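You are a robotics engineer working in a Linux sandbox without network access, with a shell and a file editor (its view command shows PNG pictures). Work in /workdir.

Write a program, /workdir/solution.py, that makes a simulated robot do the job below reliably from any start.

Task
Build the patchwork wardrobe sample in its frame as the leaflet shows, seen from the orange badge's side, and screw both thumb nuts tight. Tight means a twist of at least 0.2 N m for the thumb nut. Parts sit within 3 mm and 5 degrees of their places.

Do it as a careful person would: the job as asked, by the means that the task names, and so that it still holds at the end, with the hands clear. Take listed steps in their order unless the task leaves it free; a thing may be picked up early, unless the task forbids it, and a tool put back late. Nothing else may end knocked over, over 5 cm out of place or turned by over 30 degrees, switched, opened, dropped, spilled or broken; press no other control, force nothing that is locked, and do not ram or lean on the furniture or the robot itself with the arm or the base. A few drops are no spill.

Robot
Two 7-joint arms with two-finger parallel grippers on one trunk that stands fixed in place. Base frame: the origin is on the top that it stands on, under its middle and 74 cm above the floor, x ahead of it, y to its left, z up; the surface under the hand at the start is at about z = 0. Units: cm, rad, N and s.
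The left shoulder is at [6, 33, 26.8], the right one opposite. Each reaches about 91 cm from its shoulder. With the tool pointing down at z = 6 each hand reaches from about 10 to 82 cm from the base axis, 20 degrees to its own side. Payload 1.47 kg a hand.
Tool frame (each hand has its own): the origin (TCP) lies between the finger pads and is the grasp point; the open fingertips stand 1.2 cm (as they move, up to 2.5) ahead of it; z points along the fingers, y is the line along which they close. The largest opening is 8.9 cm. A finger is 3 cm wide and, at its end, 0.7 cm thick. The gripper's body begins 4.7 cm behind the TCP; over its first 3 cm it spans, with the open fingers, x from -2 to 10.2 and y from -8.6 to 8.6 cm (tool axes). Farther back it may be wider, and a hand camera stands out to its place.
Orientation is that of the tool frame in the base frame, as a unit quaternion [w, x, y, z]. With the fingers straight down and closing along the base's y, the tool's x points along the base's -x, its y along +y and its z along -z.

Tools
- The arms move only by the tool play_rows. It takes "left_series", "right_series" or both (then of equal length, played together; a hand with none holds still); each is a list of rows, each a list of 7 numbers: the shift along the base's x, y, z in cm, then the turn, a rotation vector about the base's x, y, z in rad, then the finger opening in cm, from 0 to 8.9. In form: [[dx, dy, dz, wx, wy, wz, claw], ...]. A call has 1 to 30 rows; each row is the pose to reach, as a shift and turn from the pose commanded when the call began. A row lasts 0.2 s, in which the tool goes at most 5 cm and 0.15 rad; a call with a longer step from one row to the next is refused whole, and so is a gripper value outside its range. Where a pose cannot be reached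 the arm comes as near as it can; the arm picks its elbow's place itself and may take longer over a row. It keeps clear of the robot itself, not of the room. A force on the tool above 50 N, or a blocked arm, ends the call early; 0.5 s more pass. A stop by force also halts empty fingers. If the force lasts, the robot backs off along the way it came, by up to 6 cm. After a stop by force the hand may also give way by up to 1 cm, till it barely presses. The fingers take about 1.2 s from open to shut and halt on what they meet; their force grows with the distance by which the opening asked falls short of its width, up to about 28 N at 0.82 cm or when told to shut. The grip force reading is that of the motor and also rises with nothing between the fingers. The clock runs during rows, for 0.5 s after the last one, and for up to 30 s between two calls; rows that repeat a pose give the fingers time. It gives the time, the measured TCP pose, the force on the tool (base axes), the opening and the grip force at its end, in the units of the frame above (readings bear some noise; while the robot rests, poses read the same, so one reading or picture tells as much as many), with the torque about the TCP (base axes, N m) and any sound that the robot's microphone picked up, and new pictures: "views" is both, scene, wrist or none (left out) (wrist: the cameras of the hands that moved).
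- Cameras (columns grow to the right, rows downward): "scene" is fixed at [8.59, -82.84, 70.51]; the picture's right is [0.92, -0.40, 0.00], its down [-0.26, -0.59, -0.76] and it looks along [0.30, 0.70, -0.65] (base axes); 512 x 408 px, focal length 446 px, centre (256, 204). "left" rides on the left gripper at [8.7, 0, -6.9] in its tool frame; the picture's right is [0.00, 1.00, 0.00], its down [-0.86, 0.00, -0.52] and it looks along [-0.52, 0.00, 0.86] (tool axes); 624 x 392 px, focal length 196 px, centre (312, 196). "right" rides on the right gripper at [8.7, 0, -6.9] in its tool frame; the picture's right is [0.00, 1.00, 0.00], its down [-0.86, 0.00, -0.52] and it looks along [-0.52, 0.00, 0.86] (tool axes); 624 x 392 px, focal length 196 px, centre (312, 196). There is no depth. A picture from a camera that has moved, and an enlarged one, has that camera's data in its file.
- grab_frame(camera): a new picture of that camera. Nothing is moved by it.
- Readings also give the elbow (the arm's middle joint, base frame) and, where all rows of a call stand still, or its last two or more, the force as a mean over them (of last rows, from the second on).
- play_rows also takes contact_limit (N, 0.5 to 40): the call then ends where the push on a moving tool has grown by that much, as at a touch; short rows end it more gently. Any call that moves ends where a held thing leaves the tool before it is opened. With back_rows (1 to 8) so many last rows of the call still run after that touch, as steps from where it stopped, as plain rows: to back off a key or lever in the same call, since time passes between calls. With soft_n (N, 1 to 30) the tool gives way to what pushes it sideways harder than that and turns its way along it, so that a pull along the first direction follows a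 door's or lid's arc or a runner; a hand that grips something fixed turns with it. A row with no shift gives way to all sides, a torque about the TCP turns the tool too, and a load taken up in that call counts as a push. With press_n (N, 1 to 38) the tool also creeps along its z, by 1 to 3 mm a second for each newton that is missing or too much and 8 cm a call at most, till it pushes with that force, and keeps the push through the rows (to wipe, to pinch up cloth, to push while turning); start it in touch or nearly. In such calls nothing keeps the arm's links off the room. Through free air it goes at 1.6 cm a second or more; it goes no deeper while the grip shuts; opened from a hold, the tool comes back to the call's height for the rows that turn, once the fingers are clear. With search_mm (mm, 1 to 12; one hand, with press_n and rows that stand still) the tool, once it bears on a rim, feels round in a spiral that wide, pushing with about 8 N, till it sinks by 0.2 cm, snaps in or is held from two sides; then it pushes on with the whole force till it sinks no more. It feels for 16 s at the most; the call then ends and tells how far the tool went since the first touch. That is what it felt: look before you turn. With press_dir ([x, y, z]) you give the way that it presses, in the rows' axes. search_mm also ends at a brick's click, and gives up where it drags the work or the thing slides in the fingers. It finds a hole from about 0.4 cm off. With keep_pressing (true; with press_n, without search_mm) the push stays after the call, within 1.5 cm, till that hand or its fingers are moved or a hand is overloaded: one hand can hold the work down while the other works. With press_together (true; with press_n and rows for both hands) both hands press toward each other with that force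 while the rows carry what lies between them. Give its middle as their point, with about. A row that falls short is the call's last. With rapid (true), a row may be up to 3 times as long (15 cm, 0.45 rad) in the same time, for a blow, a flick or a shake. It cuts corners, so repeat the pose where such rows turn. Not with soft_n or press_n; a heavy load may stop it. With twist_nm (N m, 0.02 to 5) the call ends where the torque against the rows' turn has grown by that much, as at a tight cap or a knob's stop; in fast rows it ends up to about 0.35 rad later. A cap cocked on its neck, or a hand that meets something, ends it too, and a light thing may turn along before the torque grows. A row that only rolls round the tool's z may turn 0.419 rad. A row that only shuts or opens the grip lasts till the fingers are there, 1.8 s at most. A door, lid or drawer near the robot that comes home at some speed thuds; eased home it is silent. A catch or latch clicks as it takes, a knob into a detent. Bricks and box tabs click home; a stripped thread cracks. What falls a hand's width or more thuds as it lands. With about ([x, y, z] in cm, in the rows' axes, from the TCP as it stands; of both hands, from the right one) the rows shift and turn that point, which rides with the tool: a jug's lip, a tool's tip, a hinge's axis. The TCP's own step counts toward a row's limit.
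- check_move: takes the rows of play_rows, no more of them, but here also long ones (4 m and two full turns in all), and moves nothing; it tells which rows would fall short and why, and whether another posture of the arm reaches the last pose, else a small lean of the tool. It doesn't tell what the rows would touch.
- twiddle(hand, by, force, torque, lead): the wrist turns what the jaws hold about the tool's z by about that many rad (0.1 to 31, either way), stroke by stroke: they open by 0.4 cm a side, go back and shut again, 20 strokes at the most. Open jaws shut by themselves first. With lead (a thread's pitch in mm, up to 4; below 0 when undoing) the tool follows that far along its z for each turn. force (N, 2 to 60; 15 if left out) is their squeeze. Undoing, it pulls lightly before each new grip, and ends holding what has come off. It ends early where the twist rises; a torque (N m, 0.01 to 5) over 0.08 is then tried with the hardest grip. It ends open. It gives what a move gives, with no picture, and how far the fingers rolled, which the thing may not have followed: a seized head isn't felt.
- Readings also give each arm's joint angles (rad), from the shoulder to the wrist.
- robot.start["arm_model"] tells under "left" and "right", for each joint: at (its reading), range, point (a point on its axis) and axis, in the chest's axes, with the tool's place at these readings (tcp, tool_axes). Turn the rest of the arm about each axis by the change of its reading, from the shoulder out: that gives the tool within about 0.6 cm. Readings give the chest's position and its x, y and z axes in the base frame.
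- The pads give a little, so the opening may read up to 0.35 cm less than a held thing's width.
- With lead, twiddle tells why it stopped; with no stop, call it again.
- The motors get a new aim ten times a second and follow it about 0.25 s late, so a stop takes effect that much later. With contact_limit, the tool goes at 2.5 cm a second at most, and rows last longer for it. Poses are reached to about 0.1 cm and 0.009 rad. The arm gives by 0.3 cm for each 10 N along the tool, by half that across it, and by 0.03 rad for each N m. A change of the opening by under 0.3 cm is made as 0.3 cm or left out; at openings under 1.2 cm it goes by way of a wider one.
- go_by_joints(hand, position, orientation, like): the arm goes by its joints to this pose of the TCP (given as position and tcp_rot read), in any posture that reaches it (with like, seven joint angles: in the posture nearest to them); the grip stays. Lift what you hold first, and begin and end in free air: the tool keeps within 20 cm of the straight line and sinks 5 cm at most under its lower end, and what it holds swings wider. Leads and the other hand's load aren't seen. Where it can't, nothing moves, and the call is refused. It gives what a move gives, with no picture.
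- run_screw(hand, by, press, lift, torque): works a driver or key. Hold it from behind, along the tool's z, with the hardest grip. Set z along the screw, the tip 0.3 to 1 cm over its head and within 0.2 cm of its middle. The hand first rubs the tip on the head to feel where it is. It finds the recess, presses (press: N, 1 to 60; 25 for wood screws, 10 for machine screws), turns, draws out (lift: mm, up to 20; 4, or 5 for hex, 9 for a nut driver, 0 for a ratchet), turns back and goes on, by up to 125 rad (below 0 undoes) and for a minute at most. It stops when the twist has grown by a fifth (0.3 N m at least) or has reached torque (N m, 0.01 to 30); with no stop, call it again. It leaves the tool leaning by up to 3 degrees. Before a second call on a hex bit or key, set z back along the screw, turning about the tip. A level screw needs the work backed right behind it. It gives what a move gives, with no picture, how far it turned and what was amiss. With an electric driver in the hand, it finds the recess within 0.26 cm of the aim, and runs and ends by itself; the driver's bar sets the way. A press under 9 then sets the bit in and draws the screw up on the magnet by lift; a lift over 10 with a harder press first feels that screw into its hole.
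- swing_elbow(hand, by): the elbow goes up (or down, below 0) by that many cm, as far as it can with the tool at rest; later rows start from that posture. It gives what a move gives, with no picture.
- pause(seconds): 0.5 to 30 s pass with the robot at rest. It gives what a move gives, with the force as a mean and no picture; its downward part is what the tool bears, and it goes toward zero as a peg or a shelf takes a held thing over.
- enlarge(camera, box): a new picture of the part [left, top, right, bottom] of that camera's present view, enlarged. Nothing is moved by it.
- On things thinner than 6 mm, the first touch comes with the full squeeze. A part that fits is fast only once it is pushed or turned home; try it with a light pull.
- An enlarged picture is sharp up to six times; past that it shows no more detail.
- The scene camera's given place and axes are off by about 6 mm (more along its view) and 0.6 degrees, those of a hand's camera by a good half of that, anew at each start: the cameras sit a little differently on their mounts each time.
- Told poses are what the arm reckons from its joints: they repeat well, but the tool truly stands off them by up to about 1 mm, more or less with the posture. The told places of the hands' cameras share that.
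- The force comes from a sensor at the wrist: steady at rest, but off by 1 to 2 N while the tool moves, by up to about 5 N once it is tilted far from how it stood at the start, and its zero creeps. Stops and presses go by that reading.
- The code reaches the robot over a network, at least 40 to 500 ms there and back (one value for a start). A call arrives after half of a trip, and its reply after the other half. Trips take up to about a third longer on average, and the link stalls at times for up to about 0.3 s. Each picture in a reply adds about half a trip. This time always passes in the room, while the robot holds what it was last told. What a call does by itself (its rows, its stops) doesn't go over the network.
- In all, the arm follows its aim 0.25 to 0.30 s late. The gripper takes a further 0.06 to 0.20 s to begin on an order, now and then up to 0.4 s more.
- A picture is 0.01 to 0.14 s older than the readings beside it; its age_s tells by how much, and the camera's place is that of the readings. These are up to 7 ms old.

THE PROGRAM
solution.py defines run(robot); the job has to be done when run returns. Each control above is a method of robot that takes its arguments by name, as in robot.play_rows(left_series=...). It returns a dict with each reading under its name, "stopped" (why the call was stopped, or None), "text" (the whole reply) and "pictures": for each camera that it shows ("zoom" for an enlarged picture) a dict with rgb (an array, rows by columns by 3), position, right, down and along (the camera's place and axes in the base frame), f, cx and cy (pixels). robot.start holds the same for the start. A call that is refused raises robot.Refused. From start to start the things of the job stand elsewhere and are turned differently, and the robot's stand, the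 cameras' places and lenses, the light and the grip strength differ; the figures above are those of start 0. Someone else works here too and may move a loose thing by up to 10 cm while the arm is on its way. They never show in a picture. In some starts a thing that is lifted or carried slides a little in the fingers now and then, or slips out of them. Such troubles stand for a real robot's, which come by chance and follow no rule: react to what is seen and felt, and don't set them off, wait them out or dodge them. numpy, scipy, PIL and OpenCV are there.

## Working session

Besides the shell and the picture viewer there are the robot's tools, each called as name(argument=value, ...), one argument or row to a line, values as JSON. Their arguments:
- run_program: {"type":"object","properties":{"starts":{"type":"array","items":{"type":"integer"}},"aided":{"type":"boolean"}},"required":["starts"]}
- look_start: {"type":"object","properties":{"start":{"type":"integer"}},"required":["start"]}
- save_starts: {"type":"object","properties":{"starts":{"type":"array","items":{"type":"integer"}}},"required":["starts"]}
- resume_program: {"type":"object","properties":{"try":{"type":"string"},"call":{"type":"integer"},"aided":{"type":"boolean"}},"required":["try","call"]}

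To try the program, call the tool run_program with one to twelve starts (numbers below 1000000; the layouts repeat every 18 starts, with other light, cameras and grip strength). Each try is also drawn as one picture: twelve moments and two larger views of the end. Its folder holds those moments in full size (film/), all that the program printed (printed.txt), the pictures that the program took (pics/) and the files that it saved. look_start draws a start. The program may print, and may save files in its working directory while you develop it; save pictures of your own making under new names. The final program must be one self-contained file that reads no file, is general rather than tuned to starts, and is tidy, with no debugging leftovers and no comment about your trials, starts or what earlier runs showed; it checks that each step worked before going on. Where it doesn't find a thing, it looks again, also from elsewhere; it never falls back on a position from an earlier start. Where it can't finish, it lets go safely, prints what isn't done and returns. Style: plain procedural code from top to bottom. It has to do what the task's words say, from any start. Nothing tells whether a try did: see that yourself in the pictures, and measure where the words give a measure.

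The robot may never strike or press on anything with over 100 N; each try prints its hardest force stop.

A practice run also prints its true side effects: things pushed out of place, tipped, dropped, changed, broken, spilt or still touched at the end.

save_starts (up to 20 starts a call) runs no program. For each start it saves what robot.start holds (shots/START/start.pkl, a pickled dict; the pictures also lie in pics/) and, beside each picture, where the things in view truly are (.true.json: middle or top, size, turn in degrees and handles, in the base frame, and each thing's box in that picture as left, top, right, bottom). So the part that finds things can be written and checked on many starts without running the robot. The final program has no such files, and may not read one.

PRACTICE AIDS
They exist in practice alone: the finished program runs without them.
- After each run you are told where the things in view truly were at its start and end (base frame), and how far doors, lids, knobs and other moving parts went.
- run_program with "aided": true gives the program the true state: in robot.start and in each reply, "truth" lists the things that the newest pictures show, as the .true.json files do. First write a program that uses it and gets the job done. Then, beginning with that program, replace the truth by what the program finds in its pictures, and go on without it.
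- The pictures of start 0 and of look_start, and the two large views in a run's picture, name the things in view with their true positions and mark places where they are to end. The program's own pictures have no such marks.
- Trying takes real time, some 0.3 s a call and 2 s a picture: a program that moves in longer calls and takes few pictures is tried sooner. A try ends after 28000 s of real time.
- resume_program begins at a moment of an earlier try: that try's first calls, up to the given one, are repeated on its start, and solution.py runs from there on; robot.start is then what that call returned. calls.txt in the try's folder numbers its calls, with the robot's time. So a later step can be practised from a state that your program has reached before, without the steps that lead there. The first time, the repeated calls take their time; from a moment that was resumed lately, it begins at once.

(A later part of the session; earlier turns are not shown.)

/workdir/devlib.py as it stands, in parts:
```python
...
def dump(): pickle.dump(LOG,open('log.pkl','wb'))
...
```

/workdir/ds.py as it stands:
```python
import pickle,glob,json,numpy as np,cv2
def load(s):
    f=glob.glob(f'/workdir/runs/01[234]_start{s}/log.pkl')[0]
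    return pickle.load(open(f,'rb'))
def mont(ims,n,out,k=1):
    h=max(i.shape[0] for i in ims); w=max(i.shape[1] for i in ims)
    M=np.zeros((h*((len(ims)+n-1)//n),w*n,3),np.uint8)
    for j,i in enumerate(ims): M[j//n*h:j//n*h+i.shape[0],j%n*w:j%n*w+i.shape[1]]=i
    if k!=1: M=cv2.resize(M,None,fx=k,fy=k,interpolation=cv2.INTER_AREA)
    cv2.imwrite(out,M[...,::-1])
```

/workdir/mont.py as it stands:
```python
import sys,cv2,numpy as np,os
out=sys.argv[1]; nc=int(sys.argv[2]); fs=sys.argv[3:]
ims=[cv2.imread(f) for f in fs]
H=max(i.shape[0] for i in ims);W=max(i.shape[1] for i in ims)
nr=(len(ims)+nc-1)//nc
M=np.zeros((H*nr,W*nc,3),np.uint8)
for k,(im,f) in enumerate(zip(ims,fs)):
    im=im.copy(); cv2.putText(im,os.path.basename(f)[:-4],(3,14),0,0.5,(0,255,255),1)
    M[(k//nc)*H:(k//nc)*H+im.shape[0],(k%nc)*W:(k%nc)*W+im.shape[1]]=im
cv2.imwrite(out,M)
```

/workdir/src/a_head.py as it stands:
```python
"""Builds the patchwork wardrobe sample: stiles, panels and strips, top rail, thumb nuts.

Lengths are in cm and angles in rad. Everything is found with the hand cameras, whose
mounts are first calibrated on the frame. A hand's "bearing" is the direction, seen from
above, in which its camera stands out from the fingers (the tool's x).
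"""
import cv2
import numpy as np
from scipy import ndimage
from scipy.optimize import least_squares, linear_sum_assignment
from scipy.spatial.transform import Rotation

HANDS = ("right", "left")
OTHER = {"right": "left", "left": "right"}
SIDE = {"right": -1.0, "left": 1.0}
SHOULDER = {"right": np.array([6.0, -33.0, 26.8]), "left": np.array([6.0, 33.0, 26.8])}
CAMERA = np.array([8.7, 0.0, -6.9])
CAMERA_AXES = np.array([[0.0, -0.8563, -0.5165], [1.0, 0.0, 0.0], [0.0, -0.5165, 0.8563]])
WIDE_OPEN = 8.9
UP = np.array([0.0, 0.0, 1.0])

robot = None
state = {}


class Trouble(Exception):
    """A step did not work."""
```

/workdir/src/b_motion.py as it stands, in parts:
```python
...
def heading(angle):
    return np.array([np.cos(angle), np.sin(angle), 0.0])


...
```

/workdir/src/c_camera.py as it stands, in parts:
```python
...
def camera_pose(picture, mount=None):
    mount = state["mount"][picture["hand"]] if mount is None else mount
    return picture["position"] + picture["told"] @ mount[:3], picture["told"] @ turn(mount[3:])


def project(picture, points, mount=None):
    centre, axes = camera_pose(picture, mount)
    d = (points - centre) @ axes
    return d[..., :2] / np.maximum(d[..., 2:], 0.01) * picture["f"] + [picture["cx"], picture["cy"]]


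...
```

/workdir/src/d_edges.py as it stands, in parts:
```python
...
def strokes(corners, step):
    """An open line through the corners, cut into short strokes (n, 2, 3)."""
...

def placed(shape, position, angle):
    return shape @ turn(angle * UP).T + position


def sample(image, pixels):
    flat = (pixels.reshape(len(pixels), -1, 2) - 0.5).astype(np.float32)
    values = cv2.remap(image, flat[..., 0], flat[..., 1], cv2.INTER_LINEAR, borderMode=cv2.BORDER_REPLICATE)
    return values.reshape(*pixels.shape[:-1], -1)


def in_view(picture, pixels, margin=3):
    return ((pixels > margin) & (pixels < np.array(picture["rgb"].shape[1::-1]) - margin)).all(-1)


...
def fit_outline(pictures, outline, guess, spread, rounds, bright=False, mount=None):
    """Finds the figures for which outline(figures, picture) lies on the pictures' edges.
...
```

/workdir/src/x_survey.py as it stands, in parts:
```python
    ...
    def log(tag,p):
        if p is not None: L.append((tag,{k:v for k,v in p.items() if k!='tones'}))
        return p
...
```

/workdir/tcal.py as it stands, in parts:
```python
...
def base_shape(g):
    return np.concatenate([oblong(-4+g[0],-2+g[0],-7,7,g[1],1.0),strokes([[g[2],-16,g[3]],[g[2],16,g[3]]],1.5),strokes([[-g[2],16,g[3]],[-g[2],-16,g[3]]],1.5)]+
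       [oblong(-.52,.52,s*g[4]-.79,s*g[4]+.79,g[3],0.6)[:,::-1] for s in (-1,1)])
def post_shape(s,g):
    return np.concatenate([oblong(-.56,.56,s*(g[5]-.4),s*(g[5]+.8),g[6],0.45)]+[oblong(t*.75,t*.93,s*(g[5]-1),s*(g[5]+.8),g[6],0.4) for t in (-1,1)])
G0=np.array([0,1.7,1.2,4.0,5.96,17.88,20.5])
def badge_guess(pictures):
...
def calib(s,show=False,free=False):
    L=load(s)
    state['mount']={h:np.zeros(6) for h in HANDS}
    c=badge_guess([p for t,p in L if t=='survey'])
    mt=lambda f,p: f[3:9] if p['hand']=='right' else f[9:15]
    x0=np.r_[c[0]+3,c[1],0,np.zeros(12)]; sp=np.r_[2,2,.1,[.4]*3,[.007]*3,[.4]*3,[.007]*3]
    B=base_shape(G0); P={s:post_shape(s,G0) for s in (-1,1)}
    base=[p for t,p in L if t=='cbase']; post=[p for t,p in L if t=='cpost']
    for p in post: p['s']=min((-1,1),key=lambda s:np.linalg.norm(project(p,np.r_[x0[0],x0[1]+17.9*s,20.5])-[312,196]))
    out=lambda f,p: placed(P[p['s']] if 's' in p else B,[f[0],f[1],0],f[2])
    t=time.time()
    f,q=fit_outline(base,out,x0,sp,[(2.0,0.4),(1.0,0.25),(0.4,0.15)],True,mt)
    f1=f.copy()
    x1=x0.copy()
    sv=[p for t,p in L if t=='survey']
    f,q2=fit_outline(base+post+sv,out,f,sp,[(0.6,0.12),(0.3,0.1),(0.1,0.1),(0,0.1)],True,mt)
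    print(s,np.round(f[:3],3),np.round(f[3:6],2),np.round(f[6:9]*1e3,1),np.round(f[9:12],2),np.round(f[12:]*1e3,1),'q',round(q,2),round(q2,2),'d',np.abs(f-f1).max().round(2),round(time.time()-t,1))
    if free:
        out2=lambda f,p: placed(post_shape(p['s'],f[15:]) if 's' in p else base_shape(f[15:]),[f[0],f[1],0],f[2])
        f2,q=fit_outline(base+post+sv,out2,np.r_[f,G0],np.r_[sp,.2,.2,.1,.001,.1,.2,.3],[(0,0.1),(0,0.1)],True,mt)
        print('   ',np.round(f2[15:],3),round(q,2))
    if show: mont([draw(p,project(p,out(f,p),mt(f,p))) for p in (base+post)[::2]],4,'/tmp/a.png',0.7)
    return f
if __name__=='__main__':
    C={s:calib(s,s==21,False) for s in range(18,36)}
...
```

```bash
cd /workdir
cat > t6.py <<'E'
from tcal import *
C={}
for s in range(18,36):
  L=load(s)
  state['mount']={h:np.zeros(6) for h in HANDS}
  c=badge_guess([p for t,p in L if t=='survey'])+[3,0,0]
  B=base_shape(G0); P={s:post_shape(s,G0) for s in (-1,1)}
  C[s]={}
  print(s,end=' ')
  for h in HANDS:
    base=[p for t,p in L if t in('cbase',) and p['hand']==h]; post=[p for t,p in L if t=='cpost' and p['hand']==h];sv=[p for t,p in L if t in('survey',) and p['hand']==h]
    for p in post: p['s']=min((-1,1),key=lambda s:np.linalg.norm(project(p,np.r_[c[0],c[1]+17.9*s,20.5])-[312,196]))
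    out=lambda f,p: placed(P[p['s']] if 's' in p else B,[f[6],f[7],0],f[8])
    sp=np.r_[.4,.4,.8,[.008]*3,2,2,.1]; mt=lambda f,p:f[:6]
    f,q=fit_outline(base,out,np.r_[np.zeros(6),c[:2],0],sp,[(2.0,0.4),(1.0,0.25),(0.4,0.15)],True,mt)
    f,q2=fit_outline(base+post+sv,out,f,sp,[(1.0,0.2),(0.5,0.12),(0.1,0.1),(0,.1)],True,mt)
    print(h[0],np.round(f[:3],2),np.round(f[3:6]*1e3,1),np.round(f[6:8],2),round(f[8]*1e3,1),round(q,2),round(q2,2),end=' | ')
    C[s][h]=f
  print()
pickle.dump(C,open('calib.pkl','wb'))
E
python3 t6.py
```

```text
18 r [0.17 0.39 0.3 ] [ 2.4 -0.4 -4.1] [40.43  3.93] -0.9 0.97 0.85 | l [-0.1   0.14 -0.86] [ 6.8  0.  -1.4] [40.41  4.05] 1.2 0.96 0.89 | 
19 r [0.01 0.04 0.59] [ 0.7  8.6 -2.3] [35.48 -0.96] 1.0 0.96 0.76 | l [ 0.16  0.03 -0.85] [ 1.2 -2.3 -0.7] [35.7  -1.05] -1.0 1.0 0.83 | 
20 r [ 0.05  0.01 -0.7 ] [1.9 2.2 3.2] [ 40.55 -26.01] 0.9 1.0 0.88 | l [-0.1  -0.26 -0.26] [ 1.8  2.4 -1.3] [ 40.31 -25.93] -0.8 1.0 0.83 | 
21 r [0.02 0.11 0.46] [-2.4 -3.8 -3.2] [40.62 -6.08] 0.2 0.96 0.88 | l [-0.37  0.21  1.11] [-3.2  3.2  1.9] [40.35 -6.  ] -1.2 0.96 0.75 | 
22 r [ 0.07  0.21 -0.25] [ 6.6  3.1 -3.9] [40.43 -6.05] 1.2 0.96 0.91 | l [ 0.1  -0.09 -0.18] [-0.8 -5.5  1. ] [40.47 -5.89] 0.8 0.96 0.88 | 
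23 r [0.06 0.01 1.13] [-0.9 -1.1 -4.6] [ 40.46 -16.06] -1.5 0.98 0.86 | l [ 0.13 -0.03 -0.89] [ 7.9 -2.1 -0.5] [ 40.61 -16.07] -2.9 1.0 0.76 | 
24 r [-0.02  0.2  -0.29] [-1.8  2.9  7.8] [40.52 -5.88] 1.1 0.96 0.91 | l [-0.23  0.21 -0.59] [-8.  -1.7 -1.7] [40.63 -6.02] -0.9 0.96 0.83 | 
25 r [0.01 0.3  0.32] [-0.7 -4.4  0.4] [ 40.4  -10.92] 0.4 0.96 0.85 | l [-0.09 -0.06 -0.41] [ 1.1 -5.9 -4.3] [ 40.58 -10.85] 0.2 1.0 0.88 | 
26 r [-0.32 -0.1   0.14] [ 1.8 -5.1 -2. ] [40.42  4.09] -0.6 0.99 0.9 | l [-0.11 -0.06 -0.  ] [3.1 1.1 3.5] [40.53  4.01] 0.3 0.96 0.89 | 
27 r [-0.    0.4  -0.21] [-4.9 -0.2 -0.4] [30.49 -0.99] 0.8 0.96 0.73 | l [ 0.14  0.07 -0.17] [-0.3  2.   2.1] [30.59 -1.07] -0.8 0.96 0.74 | 
28 r [-0.02 -0.15 -0.57] [-1.4 -2.6 -1.1] [40.55 -0.94] 0.4 0.97 0.91 | l [ 0.21 -0.13 -0.14] [6.2 0.8 2.9] [40.5  -1.14] -2.4 0.96 0.79 | 
29 r [-0.12  0.17 -0.59] [ 1.  -7.3  1.3] [40.63 -5.98] -0.9 0.99 0.92 | l [-0.36  0.07 -0.39] [ -2.5   1.2 -11.6] [40.52 -6.04] 1.8 0.96 0.84 | 
30 r [-0.49  0.2   0.1 ] [-7.4 -9.9  1.7] [35.48  9.04] 2.1 0.96 0.77 | l [-0.1 -0.5  0.5] [0.9 4.  0.2] [35.42  9.14] 1.5 0.96 0.8 | 
31 r [-0.02  0.24  0.18] [ 1.5 -1.3 -5.3] [40.34 24.1 ] 0.6 1.0 0.79 | l [-0.18 -0.11 -0.51] [ 2.4 -3.3  2.2] [40.42 24.08] -1.8 0.99 0.82 | 
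32 r [-0.33  0.08 -0.39] [1.4 0.1 3.7] [40.53 -0.99] 0.7 0.96 0.88 | l [-0.25 -0.08 -0.54] [2.2 4.6 2.8] [40.44 -0.84] 0.1 0.97 0.9 | 
33 r [0.13 0.17 0.39] [-0.4 -3.2 -4.5] [40.54 14.  ] 1.4 1.0 0.79 | l [ 0.    0.04 -0.29] [-0.1  2.7 -2.6] [40.42 13.88] 0.3 0.96 0.89 | 
34 r [-0.02  0.04  0.3 ] [-1.6 10.5 -2. ] [ 40.46 -25.95] 0.3 1.0 0.88 | l [-0.06  0.35  0.44] [-1.9 -4.3 -4. ] [ 40.57 -25.89] -1.3 1.0 0.78 | 
35 r [ 0.12  0.54 -0.47] [-1.4  1.5 -5.9] [35.48  9.07] 1.5 0.96 0.76 | l [ 0.31 -0.08 -0.43] [-5.2  8.6 -1.3] [35.57  9.03] 2.6 0.96 0.83 | 
```

```bash
cd /workdir && cat > t7.py <<'E'
from tcal import *
from scipy import fft
C=pickle.load(open('calib.pkl','rb'))
CELL=0.25
def truth(s):
    T={}
    for f in glob.glob(f'shots/{s%18}/pics/*.true.json'):
        for t in json.load(open(f))['things']: T[(t['name'],*t['centre'])]=t
    return list(T.values())
def from_above(picture, grid):
    centre, axes = camera_pose(picture)
    pixels = project(picture, grid)
    ray = grid - centre
    distance = np.linalg.norm(ray, axis=-1)
    d = ray @ picture["told"]
    clear = in_view(picture, pixels) & (d[..., 1] < 0.13 * d[..., 2])
    weight = clear * np.clip(-ray[..., 2] / distance, 0, 1)**2 * np.minimum(picture["f"] / distance / 4, 1.3) ** 2
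    return sample(picture["rgb"].astype(np.float32), pixels), weight.astype(np.float32)
def edge_field(pictures, grid):
    total, weights = 0, 0.3
    for picture in pictures:
        rgb, weight = from_above(picture, grid)
        if weight.max()<0.05: continue
        tones = np.log(rgb + 24)
        slope = cv2.Scharr(tones, -1, 0, 1, scale=1/32) + 1j * cv2.Scharr(tones, -1, 1, 0, scale=1/32)
        doubled = (slope ** 2).sum(2)
        total = total + weight * doubled / (cv2.dilate(np.abs(doubled), np.ones((3, 3))) + 0.05 ** 2)
        weights = weights + weight
    return total / weights
def setup(s):
    L=load(s)
    state['mount']={h:C[s][h][:6] for h in HANDS}
    c=(C[s]['right'][6:8]+C[s]['left'][6:8])/2
    pics=[p for t,p in L if t in('survey','cwide')]
    xs=np.arange(-8,72,CELL); ys=np.arange(-60,60,CELL)+c[1]
    grid=np.stack([*np.meshgrid(xs,ys,indexing='ij'),np.zeros((len(xs),len(ys)))],-1).astype(np.float32)
    return pics,grid,c
if __name__=='__main__':
    s=int(sys.argv[1]); pics,grid,c=setup(s)
    ims=[]
    t=time.time()
    for z in (1.2,2.8,5.0,7.4):
        F=edge_field(pics,grid+z*UP)
        ims.append(np.repeat((np.clip(np.abs(F),0,1)*255).astype(np.uint8)[::-1,::-1,None],3,2))
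    print(time.time()-t)
    for z in (0,1.2):
        V=[from_above(p,grid+z*UP) for p in pics]
        ims.append((sum(r*w[...,None] for r,w in V)/(sum(w for r,w in V)[...,None]+1e-3)).astype(np.uint8)[::-1,::-1])
    mont(ims,3,'/tmp/a.png',1.2)
E
python3 t7.py 24
```

```text
1.6180052757263184
```

View /tmp/a.png

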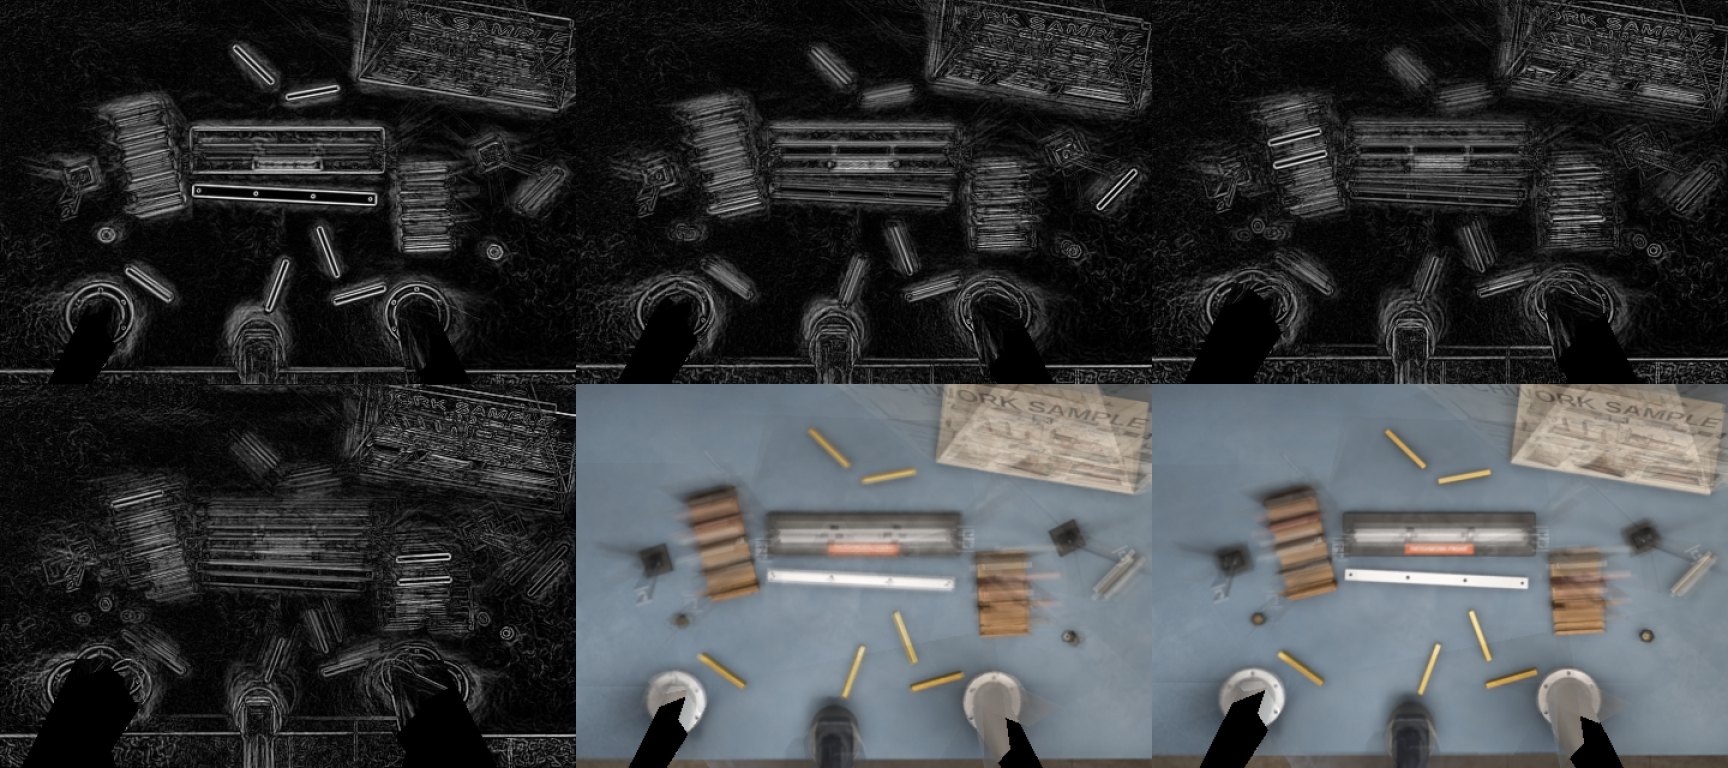

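```bash
cd /workdir && cat > t8.py <<'E'
from t7 import *
def bar_pattern(length,width):
    l,w=length/2,width/2
    P=[]
    for s in (-1,1):
        P.append((strokes([[-l,s*w,0],[l,s*w,0]],0.25),0.35))
        P.append((strokes([[s*l,-w*.7,0],[s*l,w*.7,0]],0.2),0.15))
        for t in (-1,1): P.append((strokes([[t*(l+.5),s*w,0],[t*(l+2.0),s*w,0]],0.25),-0.08))
    P.append((strokes([[-l,0,0],[l,0,0]],0.25),-0.35))
    return np.concatenate([p for p,w in P]),np.concatenate([np.full(len(p),w/len(p)) for p,w in P])
def match(field,pattern,angles):
    S,W=pattern
    spec=fft.fft2(field.astype(np.complex64))
    best=np.full(field.shape,-9,np.float32); ang=np.zeros(field.shape,np.float32)
    for a in angles:
        s=placed(S,0,a)[...,:2]; m=s.mean(1)/CELL; d=s[:,1]-s[:,0]
        v=-W*np.exp(2j*np.arctan2(d[:,1],d[:,0]))
        K=np.zeros(field.shape,np.complex64)
        lo=np.floor(m).astype(int); fr=m-lo
        for i in (0,1):
            for j in (0,1): np.add.at(K,(lo[:,0]+i,lo[:,1]+j),v*abs(1-i-fr[:,0])*abs(1-j-fr[:,1]))
        r=fft.ifft2(spec*np.conj(fft.fft2(K))).real
        ang[r>best]=a; best=np.maximum(best,r)
    return best,ang
def peaks(best,ang,grid,n):
    i,j=np.nonzero(best==ndimage.maximum_filter(best,9))
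    o=np.argsort(-best[i,j])[:n]
    return [(best[a,b],*grid[a,b,:2],ang[a,b]) for a,b in zip(i[o],j[o])]
if __name__=='__main__':
  for s in map(int,sys.argv[1:]):
    pics,grid,c=setup(s); T=truth(s); t=time.time()
    A=[]
    for z in (1.2,2.8,3.4,5.0,7.4):
        F=edge_field(pics,grid+z*UP)
        A+=[(*p,z) for p in peaks(*match(F,bar_pattern(11,1),np.radians(np.arange(0,180,2.5))),grid,20)]
    A.sort(reverse=True); K=[]
    for a in A:
        if all(np.hypot(a[1]-k[1],a[2]-k[2])>2.5 for k in K): K.append(a)
    out=[]
    for k in K[:19]:
        m=[t for t in T if np.hypot(t['centre'][0]-k[1],t['centre'][1]-k[2])<0.6 and abs(t['foot_top_z'][1]-k[4])<.1]
        out.append(f"{k[0]:.2f}@{k[4]}"+('' if m else f"?({k[1]:.0f},{k[2]:.0f})"))
    miss=[(t['name'],t['centre']) for t in T if t['size'][0]==11 and not any(np.hypot(t['centre'][0]-k[1],t['centre'][1]-k[2])<0.6 and abs(t['foot_top_z'][1]-k[4])<.1 for k in K[:19])]
    print(s,' '.join(out),'MISS',miss,round(time.time()-t))
E
(python3 t8.py 18 19 20 21 22 23 24 25 26 > /tmp/o1 & python3 t8.py 27 28 29 30 31 32 33 34 35 > /tmp/o2; wait; cat /tmp/o1 /tmp/o2)
```

```text
18 0.75@7.4 0.65@7.4 0.63@1.2 0.62@2.8 0.60@1.2 0.56@1.2 0.56@1.2 0.54@5.0 0.53@5.0 0.53@1.2 0.53@1.2?(8,-19) 0.49@5.0 0.48@2.8 0.44@2.8?(11,16) 0.40@7.4 0.31@1.2?(24,-26) 0.30@1.2?(27,33) 0.30@1.2?(32,17) 0.28@1.2?(24,34) MISS [('low panel', [9.9, 17.1, 1.4])] 3
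19 0.60@2.8 0.55@1.2 0.55@1.2?(12,-10) 0.52@7.4 0.49@7.4 0.49@1.2 0.48@1.2 0.48@5.0 0.47@1.2 0.46@5.0 0.45@2.8 0.44@1.2 0.39@2.8 0.35@5.0 0.35@7.4 0.30@1.2?(17,29) 0.29@1.2?(22,28) 0.28@1.2?(28,-16) 0.28@1.2?(16,-34) MISS [] 3
20 0.69@5.0 0.67@5.0 0.61@1.2 0.54@7.4 0.54@1.2 0.53@1.2 0.53@7.4?(35,-58) 0.52@7.4 0.52@1.2 0.52@2.8 0.48@2.8 0.46@1.2 0.45@2.8 0.44@1.2 0.37@5.0 0.32@1.2?(25,5) 0.31@1.2?(12,-36) 0.31@2.8?(58,-76) 0.30@1.2?(38,-25) MISS [] 3
21 0.59@5.0 0.58@1.2 0.56@5.0 0.52@2.8 0.52@7.4 0.51@1.2 0.50@1.2 0.49@1.2 0.48@7.4 0.47@1.2?(11,-16) 0.47@1.2 0.47@2.8?(24,23) 0.37@7.4 0.35@2.8 0.34@5.0 0.31@1.2?(18,-34) 0.30@1.2?(32,6) 0.29@2.8?(58,-62) 0.29@1.2?(32,-21) MISS [('low panel', [24.7, 23.0, 2.0])] 3
22 0.64@1.2 0.63@5.0 0.62@2.8 0.60@1.2 0.59@1.2 0.57@7.4 0.56@7.4?(40,-34) 0.56@1.2 0.55@5.0 0.55@2.8 0.55@1.2 0.54@1.2 0.51@7.4 0.38@5.0 0.36@2.8 0.33@1.2?(53,7) 0.31@1.2?(27,24) 0.31@1.2?(32,24) 0.30@1.2?(38,-5) MISS [] 3
23 0.65@7.4 0.61@7.4?(39,-49) 0.61@5.0 0.60@1.2 0.60@2.8 0.59@1.2 0.57@1.2 0.57@1.2 0.55@1.2 0.55@5.0 0.53@1.2 0.44@2.8 0.43@5.0 0.43@7.4 0.39@2.8 0.37@1.2?(30,-29) 0.35@1.2?(32,15) 0.32@1.2?(38,-16) 0.32@2.8?(56,-71) MISS [] 3
24 0.63@1.2 0.60@1.2 0.58@1.2 0.57@1.2 0.57@2.8 0.51@1.2 0.51@1.2 0.51@7.4 0.51@5.0 0.50@5.0 0.48@7.4?(31,-34) 0.44@7.4 0.38@5.0 0.37@3.4 0.36@3.4 0.33@1.2?(38,-6) 0.30@1.2?(31,8) 0.29@1.2?(31,-19) 0.29@1.2?(22,-35) MISS [] 3
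25 0.58@7.4 0.56@2.8 0.56@1.2 0.54@1.2 0.53@5.0 0.53@1.2 0.51@1.2 0.50@7.4?(33,-41) 0.50@1.2 0.49@5.0 0.43@1.2 0.41@5.0 0.40@2.8 0.36@7.4 0.34@3.4 0.33@1.2?(38,-11) 0.30@1.2?(24,-41) 0.28@7.4?(66,-44) 0.27@1.2?(30,-0) MISS [] 3
26 0.71@1.2 0.60@5.0 0.58@1.2?(12,20) 0.58@1.2 0.57@1.2 0.56@1.2 0.56@2.8 0.54@7.4 0.53@5.0 0.53@1.2 0.52@7.4 0.44@2.8 0.43@7.4 0.40@3.4 0.34@5.0 0.34@1.2?(22,0) 0.31@1.2?(38,4) 0.30@1.2?(34,39) 0.29@1.2?(32,15) MISS [] 3
27 0.71@1.2 0.69@1.2?(8,-12) 0.68@5.0 0.63@5.0 0.62@1.2 0.61@1.2 0.60@7.4 0.57@1.2 0.50@1.2 0.48@2.8 0.48@2.8?(16,-56) 0.48@7.4 0.47@7.4 0.45@5.0 0.38@2.8 0.37@1.2?(20,28) 0.35@1.2?(28,-1) 0.35@1.2?(12,-6) 0.34@1.2?(22,-15) MISS [] 3
28 0.62@5.0 0.60@7.4 0.57@2.8 0.56@5.0 0.55@7.4?(36,-35) 0.54@1.2 0.52@7.4 0.52@1.2 0.50@1.2 0.50@1.2 0.48@1.2 0.48@2.8 0.40@1.2 0.38@1.2?(25,29) 0.35@3.4?(57,-56) 0.35@2.8 0.34@5.0 0.33@1.2?(38,-1) 0.31@2.8?(32,28) MISS [] 3
29 0.66@1.2 0.61@1.2 0.56@1.2 0.56@7.4 0.54@2.8 0.53@5.0 0.50@1.2 0.50@1.2 0.49@5.0 0.49@2.8 0.48@2.8 0.45@1.2 0.43@7.4?(33,-34) 0.42@7.4 0.38@7.4?(12,-50) 0.37@5.0 0.30@1.2?(24,-36) 0.29@1.2?(31,24) 0.29@2.8?(55,-61) MISS [] 3
30 0.79@1.2 0.66@1.2 0.64@1.2 0.64@1.2 0.62@2.8 0.59@5.0 0.59@1.2 0.58@5.0 0.57@7.4?(24,-20) 0.55@2.8 0.52@1.2 0.52@7.4 0.43@5.0 0.41@2.8 0.39@7.4 0.33@1.2?(32,9) 0.32@1.2?(17,42) 0.32@1.2?(15,-23) 0.31@1.2?(25,11) MISS [] 3
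31 0.64@2.8 0.64@7.4 0.63@1.2 0.63@7.4?(40,-4) 0.61@1.2 0.60@1.2 0.57@1.2 0.57@1.2 0.56@1.2 0.54@5.0 0.52@5.0 0.49@5.0 0.45@2.8 0.43@7.4 0.42@2.8 0.35@1.2?(32,40) 0.34@1.2?(27,54) 0.33@1.2?(31,13) 0.29@1.2?(38,24) MISS [] 3
32 0.76@1.2 0.60@5.0 0.59@2.8 0.58@7.4 0.57@7.4?(28,-32) 0.56@1.2 0.56@1.2 0.52@2.8 0.51@5.0 0.50@1.2 0.50@7.4 0.49@1.2 0.48@1.2 0.44@5.0 0.43@2.8 0.40@1.2?(18,-32) 0.34@1.2?(26,28) 0.30@1.2?(38,-1) 0.28@1.2?(32,15) MISS [] 3
33 0.68@1.2 0.66@5.0 0.62@5.0 0.61@1.2 0.60@1.2 0.59@1.2 0.58@1.2 0.58@7.4 0.57@7.4?(35,-14) 0.56@2.8 0.54@2.8 0.54@7.4 0.49@1.2 0.45@5.0 0.41@2.8 0.34@1.2?(26,44) 0.33@1.2?(38,14) 0.32@1.2?(26,-14) 0.32@1.2?(32,44) MISS [] 3
34 0.76@2.8 0.65@2.8 0.62@5.0 0.58@7.4 0.56@1.2 0.55@1.2 0.53@5.0 0.53@7.4 0.52@1.2?(12,-19) 0.50@1.2 0.50@1.2 0.49@7.4 0.45@1.2 0.35@2.8 0.35@5.0 0.35@1.2?(31,4) 0.32@1.2?(26,3) 0.31@3.4?(58,-81) 0.30@1.2?(31,-14) MISS [] 3
35 0.71@1.2 0.68@1.2?(13,-9) 0.61@1.2 0.60@1.2 0.60@7.4 0.59@2.8 0.59@1.2 0.57@5.0 0.57@3.4 0.53@7.4 0.51@5.0 0.48@1.2 0.44@2.8?(22,17) 0.42@5.0 0.39@7.4 0.36@1.2?(32,9) 0.34@1.2?(26,-5) 0.33@1.2?(28,22) 0.31@1.2?(19,41) MISS [] 3
```

```bash
cd /workdir && cat > t9.py <<'E'
from t8 import *
ims=[];ims2=[]
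for s in range(18,36):
    pics,grid,c=setup(s)
    V=[from_above(p,grid) for p in pics]
    W=sum(w for r,w in V)+1e-3
    mean=sum(r*w[...,None] for r,w in V)/W[...,None]
    T=0
    for r,w in V:
        b=np.log((r[...,2]+10)/(r[...,0]+10))
        T=T+w*b
    T=T/W
    med=np.median(T[W>0.3]); print(s,round(med,2),end='; ')
    ims.append(mean.astype(np.uint8)[::-1,::-1])
    B=sum(w*(np.log((r[...,2]+10)/(r[...,0]+10))>med-0.16) for r,w in V)/W
    ims2.append(np.repeat((B*255).astype(np.uint8)[::-1,::-1,None],3,2))
mont(ims,4,'/tmp/a.png',0.85); mont(ims2,5,'/tmp/b.png',0.6)
E
python3 t9.py
```

```text
18 0.17; 19 0.14; 20 0.11; 21 0.16; 22 0.15; 23 0.15; 24 0.15; 25 0.1; 26 0.22; 27 0.17; 28 0.05; 29 0.15; 30 0.24; 31 0.17; 32 0.18; 33 0.16; 34 0.17; 35 0.1; 
```

View /tmp/a.png

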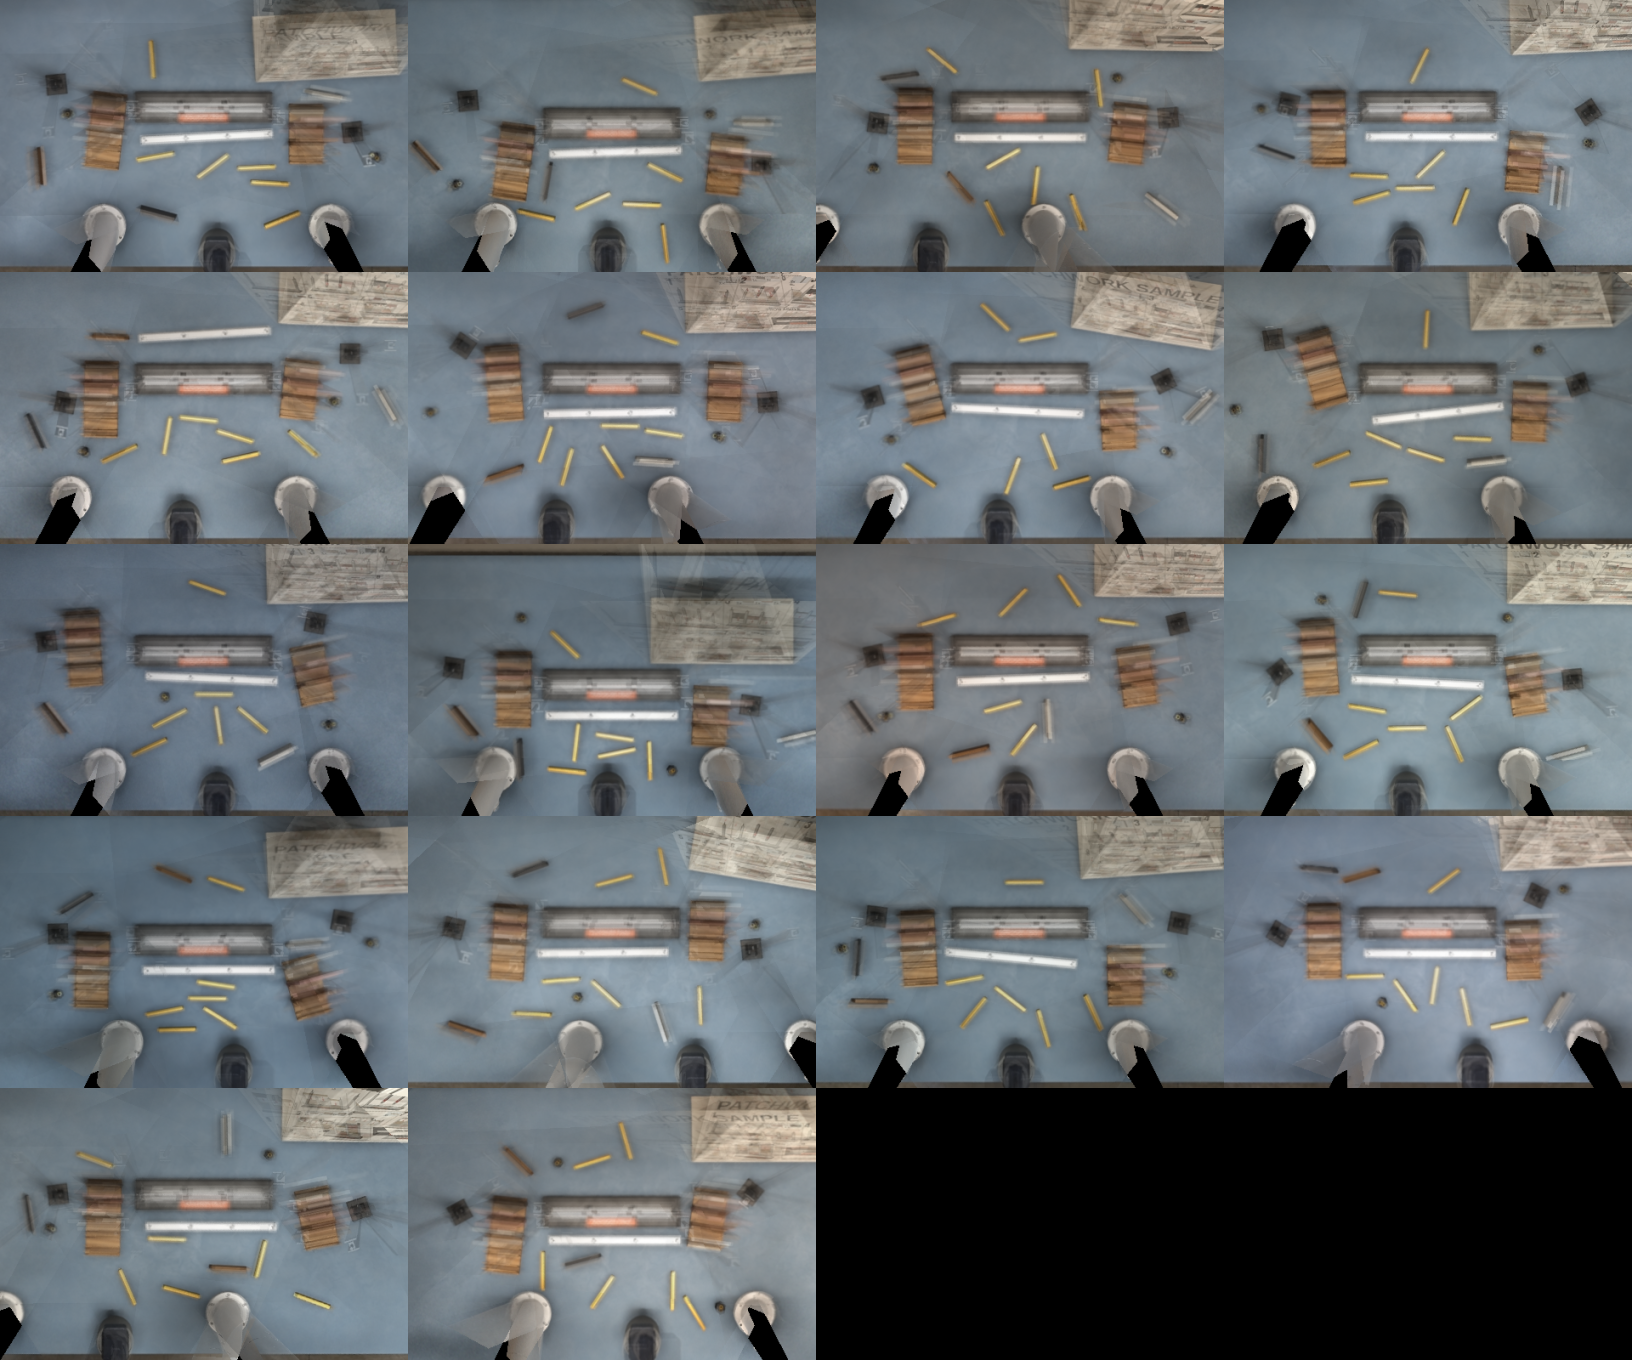

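View /tmp/b.png

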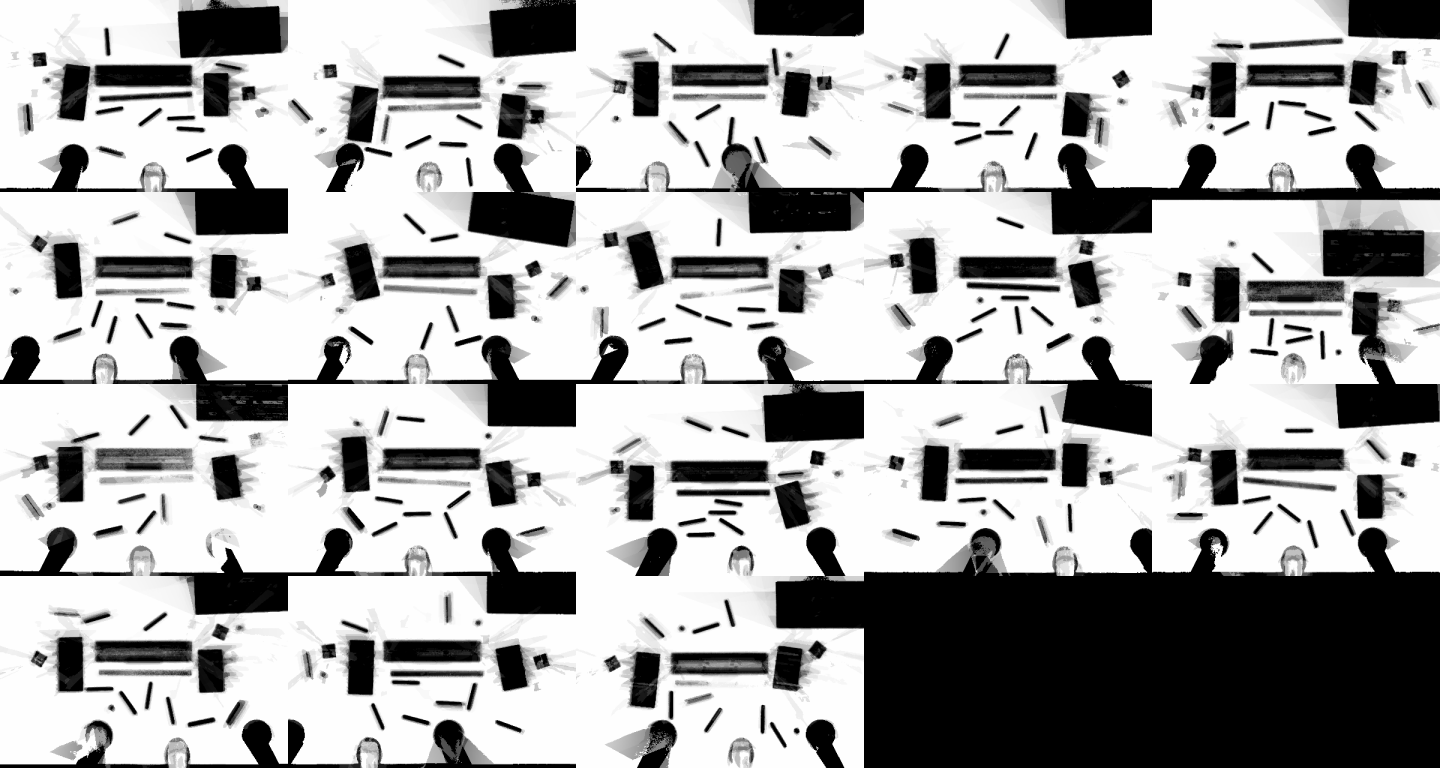

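```bash
cd /workdir
cat > t10.py <<'E'
from t8 import *
R=[]
for s in range(18,36):
    pics,grid,c=setup(s); T=truth(s)
    V=[from_above(p,grid[::4,::4]) for p in pics]
    for p,(r,w) in zip(pics,V): p['table']=np.median(r[w>0.05],0) if (w>0.05).sum()>200 else None
    tab={h:np.median(np.concatenate([r[w>0.05] for p,(r,w) in zip(pics,V) if p['hand']==h]),0) for h in HANDS}
    for t in T:
        if t['size'][0]!=11: continue
        top=t['foot_top_z'][1]; pos=np.r_[t['centre'][:2],top]; a=np.radians(t['yaw'])
        tops=[];sides=[]
        for p in pics:
            line=np.linspace([-4,0,0],[4,0,0],9)
            r,w=from_above(p,placed(line,pos,a)[None])
            tops+=list(np.log((r[w>0.15]+5)/(tab[p['hand']]+5)))
            d=(p['position']-pos); lat=d@heading(a+np.pi/2)
            if abs(lat)>0.3*d[2]:
                r,w=from_above(p,placed(line+[0,.5*np.sign(lat),-min(1.2,t['size'][2]/2)],pos,a)[None])
                sides+=list(np.log((r[w>0.1]+5)/(tab[p['hand']]+5)))
        R.append((t['name'],s,np.median(tops,0),np.median(sides,0) if sides else np.zeros(3),np.percentile(tops,25,axis=0)))
import matplotlib; matplotlib.use('Agg'); import matplotlib.pyplot as plt
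f,ax=plt.subplots(2,3,figsize=(15,8))
for n,col in (('tall panel','r'),('medium panel','g'),('low panel','b'),('trim strip','y')):
    for k in (2,3,4):
        X=np.array([r[k] for r in R if r[0]==n])
        ax[0,k-2].plot(X[:,0]-X[:,2],X[:,1],col+'.'); ax[1,k-2].plot(X[:,0]-X[:,1],X[:,1]-X[:,2],col+'.')
plt.tight_layout(); plt.savefig('/tmp/a.png',dpi=90)
E
python3 -c "import matplotlib" && python3 t10.py
```

```text
Traceback (most recent call last):
  File "<string>", line 1, in <module>
    import matplotlib
ModuleNotFoundError: No module named 'matplotlib'
```

```bash
cd /workdir && cat >> ds.py <<'E'
def scatter(sets,xr,yr,size=420):
    im=np.full((size,size,3),255,np.uint8)
    f=lambda x,y:(int((x-xr[0])/(xr[1]-xr[0])*size),int(size-(y-yr[0])/(yr[1]-yr[0])*size))
    for v in np.arange(-4,4,.5):
        cv2.line(im,f(v,yr[0]),f(v,yr[1]),(0,0,0) if v==0 else (220,220,220)); cv2.line(im,f(xr[0],v),f(xr[1],v),(0,0,0) if v==0 else (220,220,220))
    for X,c in sets:
        for x,y in X: cv2.circle(im,f(x,y),2,c,-1)
    return im
E
python3 - <<'E'
s=open('/workdir/t10.py').read()
s=s[:s.index('import matplotlib')]+'''
K=(('tall panel',(255,0,0)),('medium panel',(0,160,0)),('low panel',(0,0,255)),('trim strip',(230,190,0)))
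X={(n,k):np.array([r[k] for r in R if r[0]==n]) for n,c in K for k in (2,3,4)}
mont([scatter([(np.c_[X[n,k][:,0]-X[n,k][:,2],X[n,k][:,1]],c) for n,c in K],(-.25,2),(-1.5,1.2)) for k in (2,3,4)]+[scatter([(np.c_[X[n,k][:,0]-X[n,k][:,1],X[n,k][:,1]-X[n,k][:,2]],c) for n,c in K],(-.25,1.2),(-.25,1.2)) for k in (2,3,4)],3,'/tmp/a.png')
'''
open('/workdir/t10.py','w').write(s)
E
python3 t10.py
```

```text
(no output)
```

View /tmp/a.png

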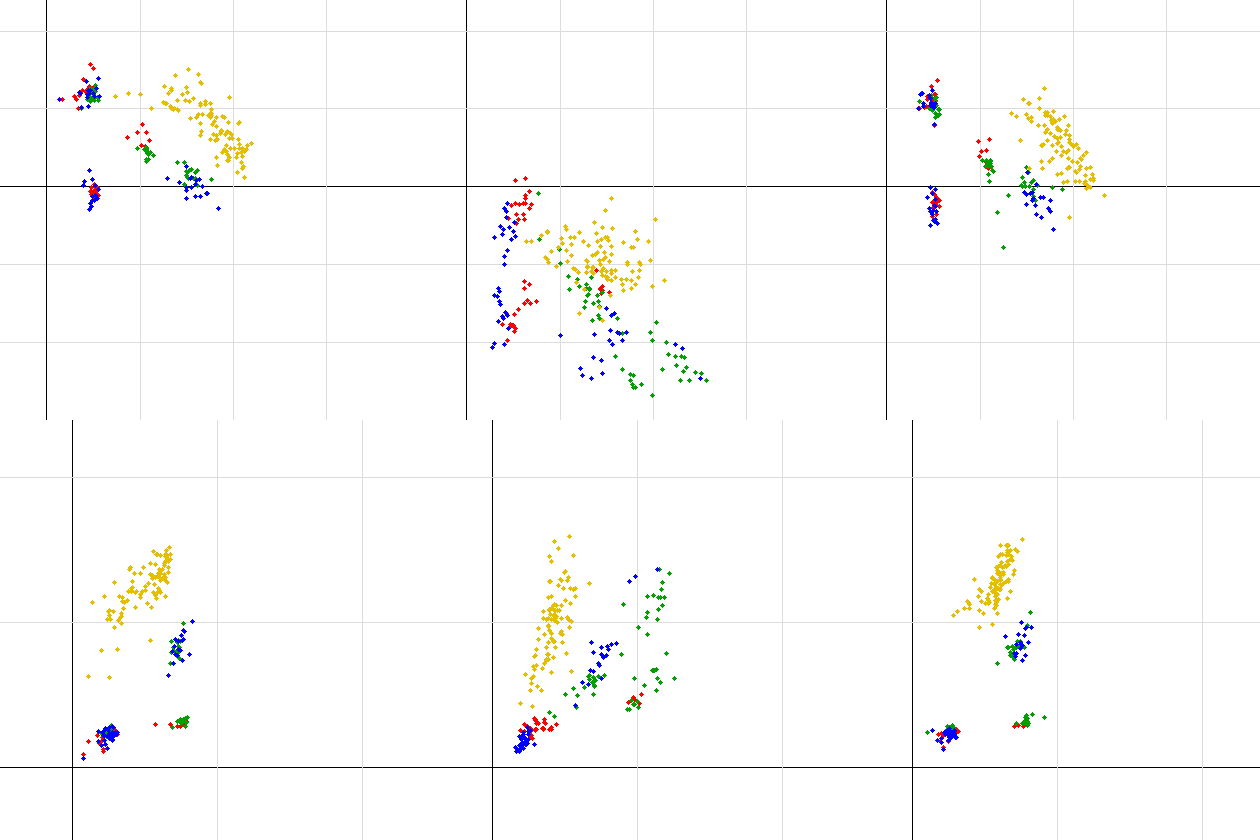

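```bash
cd /workdir
grep -h -i -E "short|posture|lean" runs/00*/printed.txt runs/01[01]*/printed.txt | cut -c1-520 | awk '!s[substr($0,1,60)]++' | head -8; grep -n check_move *.py | head; ls runs/008_start0/pics runs/009_start0/pics runs/010_start0/pics runs/011_start0/pics | grep -v json | tr '\n' ' '
```

```text
runs/008_start0/pics: 000_left.png 000_right.png 000_scene.png 023_right.png 028_right.png 029_zoom.png 030_zoom.png 035_right.png 036_zoom.png 039_right.png 040_zoom.png  runs/009_start0/pics: 040_right.png 046_right.png 050_right.png 051_zoom.png 056_left.png 058_left.png 059_zoom.png 062_right.png 064_zoom.png 067_right.png 068_zoom.png 074_right.png 074_scene.png 077_right.png 077_scene.png  runs/010_start0/pics: 041_right.png 071_right.png 072_right.png 074_zoom.png 075_right.png 076_right.png 077_zoom.png 078_right.png 080_right.png 081_right.png 082_zoom.png 083_zoom.png 084_right.png 087_right.png 089_right.png 090_zoom.png 091_right.png 092_right.png 093_zoom.png  runs/011_start0/pics: 041_right.png 051_right.png 057_right.png 057_scene.png 093_right.png 093_scene.png 108_right.png 109_zoom.png 111_right.png 112_zoom.png 115_right.png 116_zoom.png 119_right.png 120_zoom.png 123_right.png 124_zoom.png 125_right.png 125_scene.png 
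```

```bash
cd /workdir && python3 mont.py /tmp/a.png 3 runs/008_start0/pics/{028_right,029_zoom,030_zoom,036_zoom}.png runs/009_start0/pics/{050_right,051_zoom}.png runs/011_start0/pics/{051_right,115_right,116_zoom}.png; grep -h -o -E "(row [0-9]+|rows)[^|]{0,300}" runs/00[4-9]*/printed.txt | grep -v "stopped in" | head -5; grep -l check runs/*/solution.py
```

```text
row 9 (right hand): the force on the tool changed by as much as was asked; the commanded pose now lies on the row's line, as far along as the tool got [0.4, -0.5, 0.0] [0.1, 0.0, 0.0] 1.99 28.0
row 9 (right hand): the force on the tool changed by as much as was asked; the commanded pose now lies on the row's line, as far along as the tool got
row 26 (right hand): the force on the tool changed by as much as was asked; the commanded pose now lies on the row's line, as far along as the tool got [-0.7, -0.4, 0.6] [0.0, -0.07, -0.02] 1.0 28.8
```

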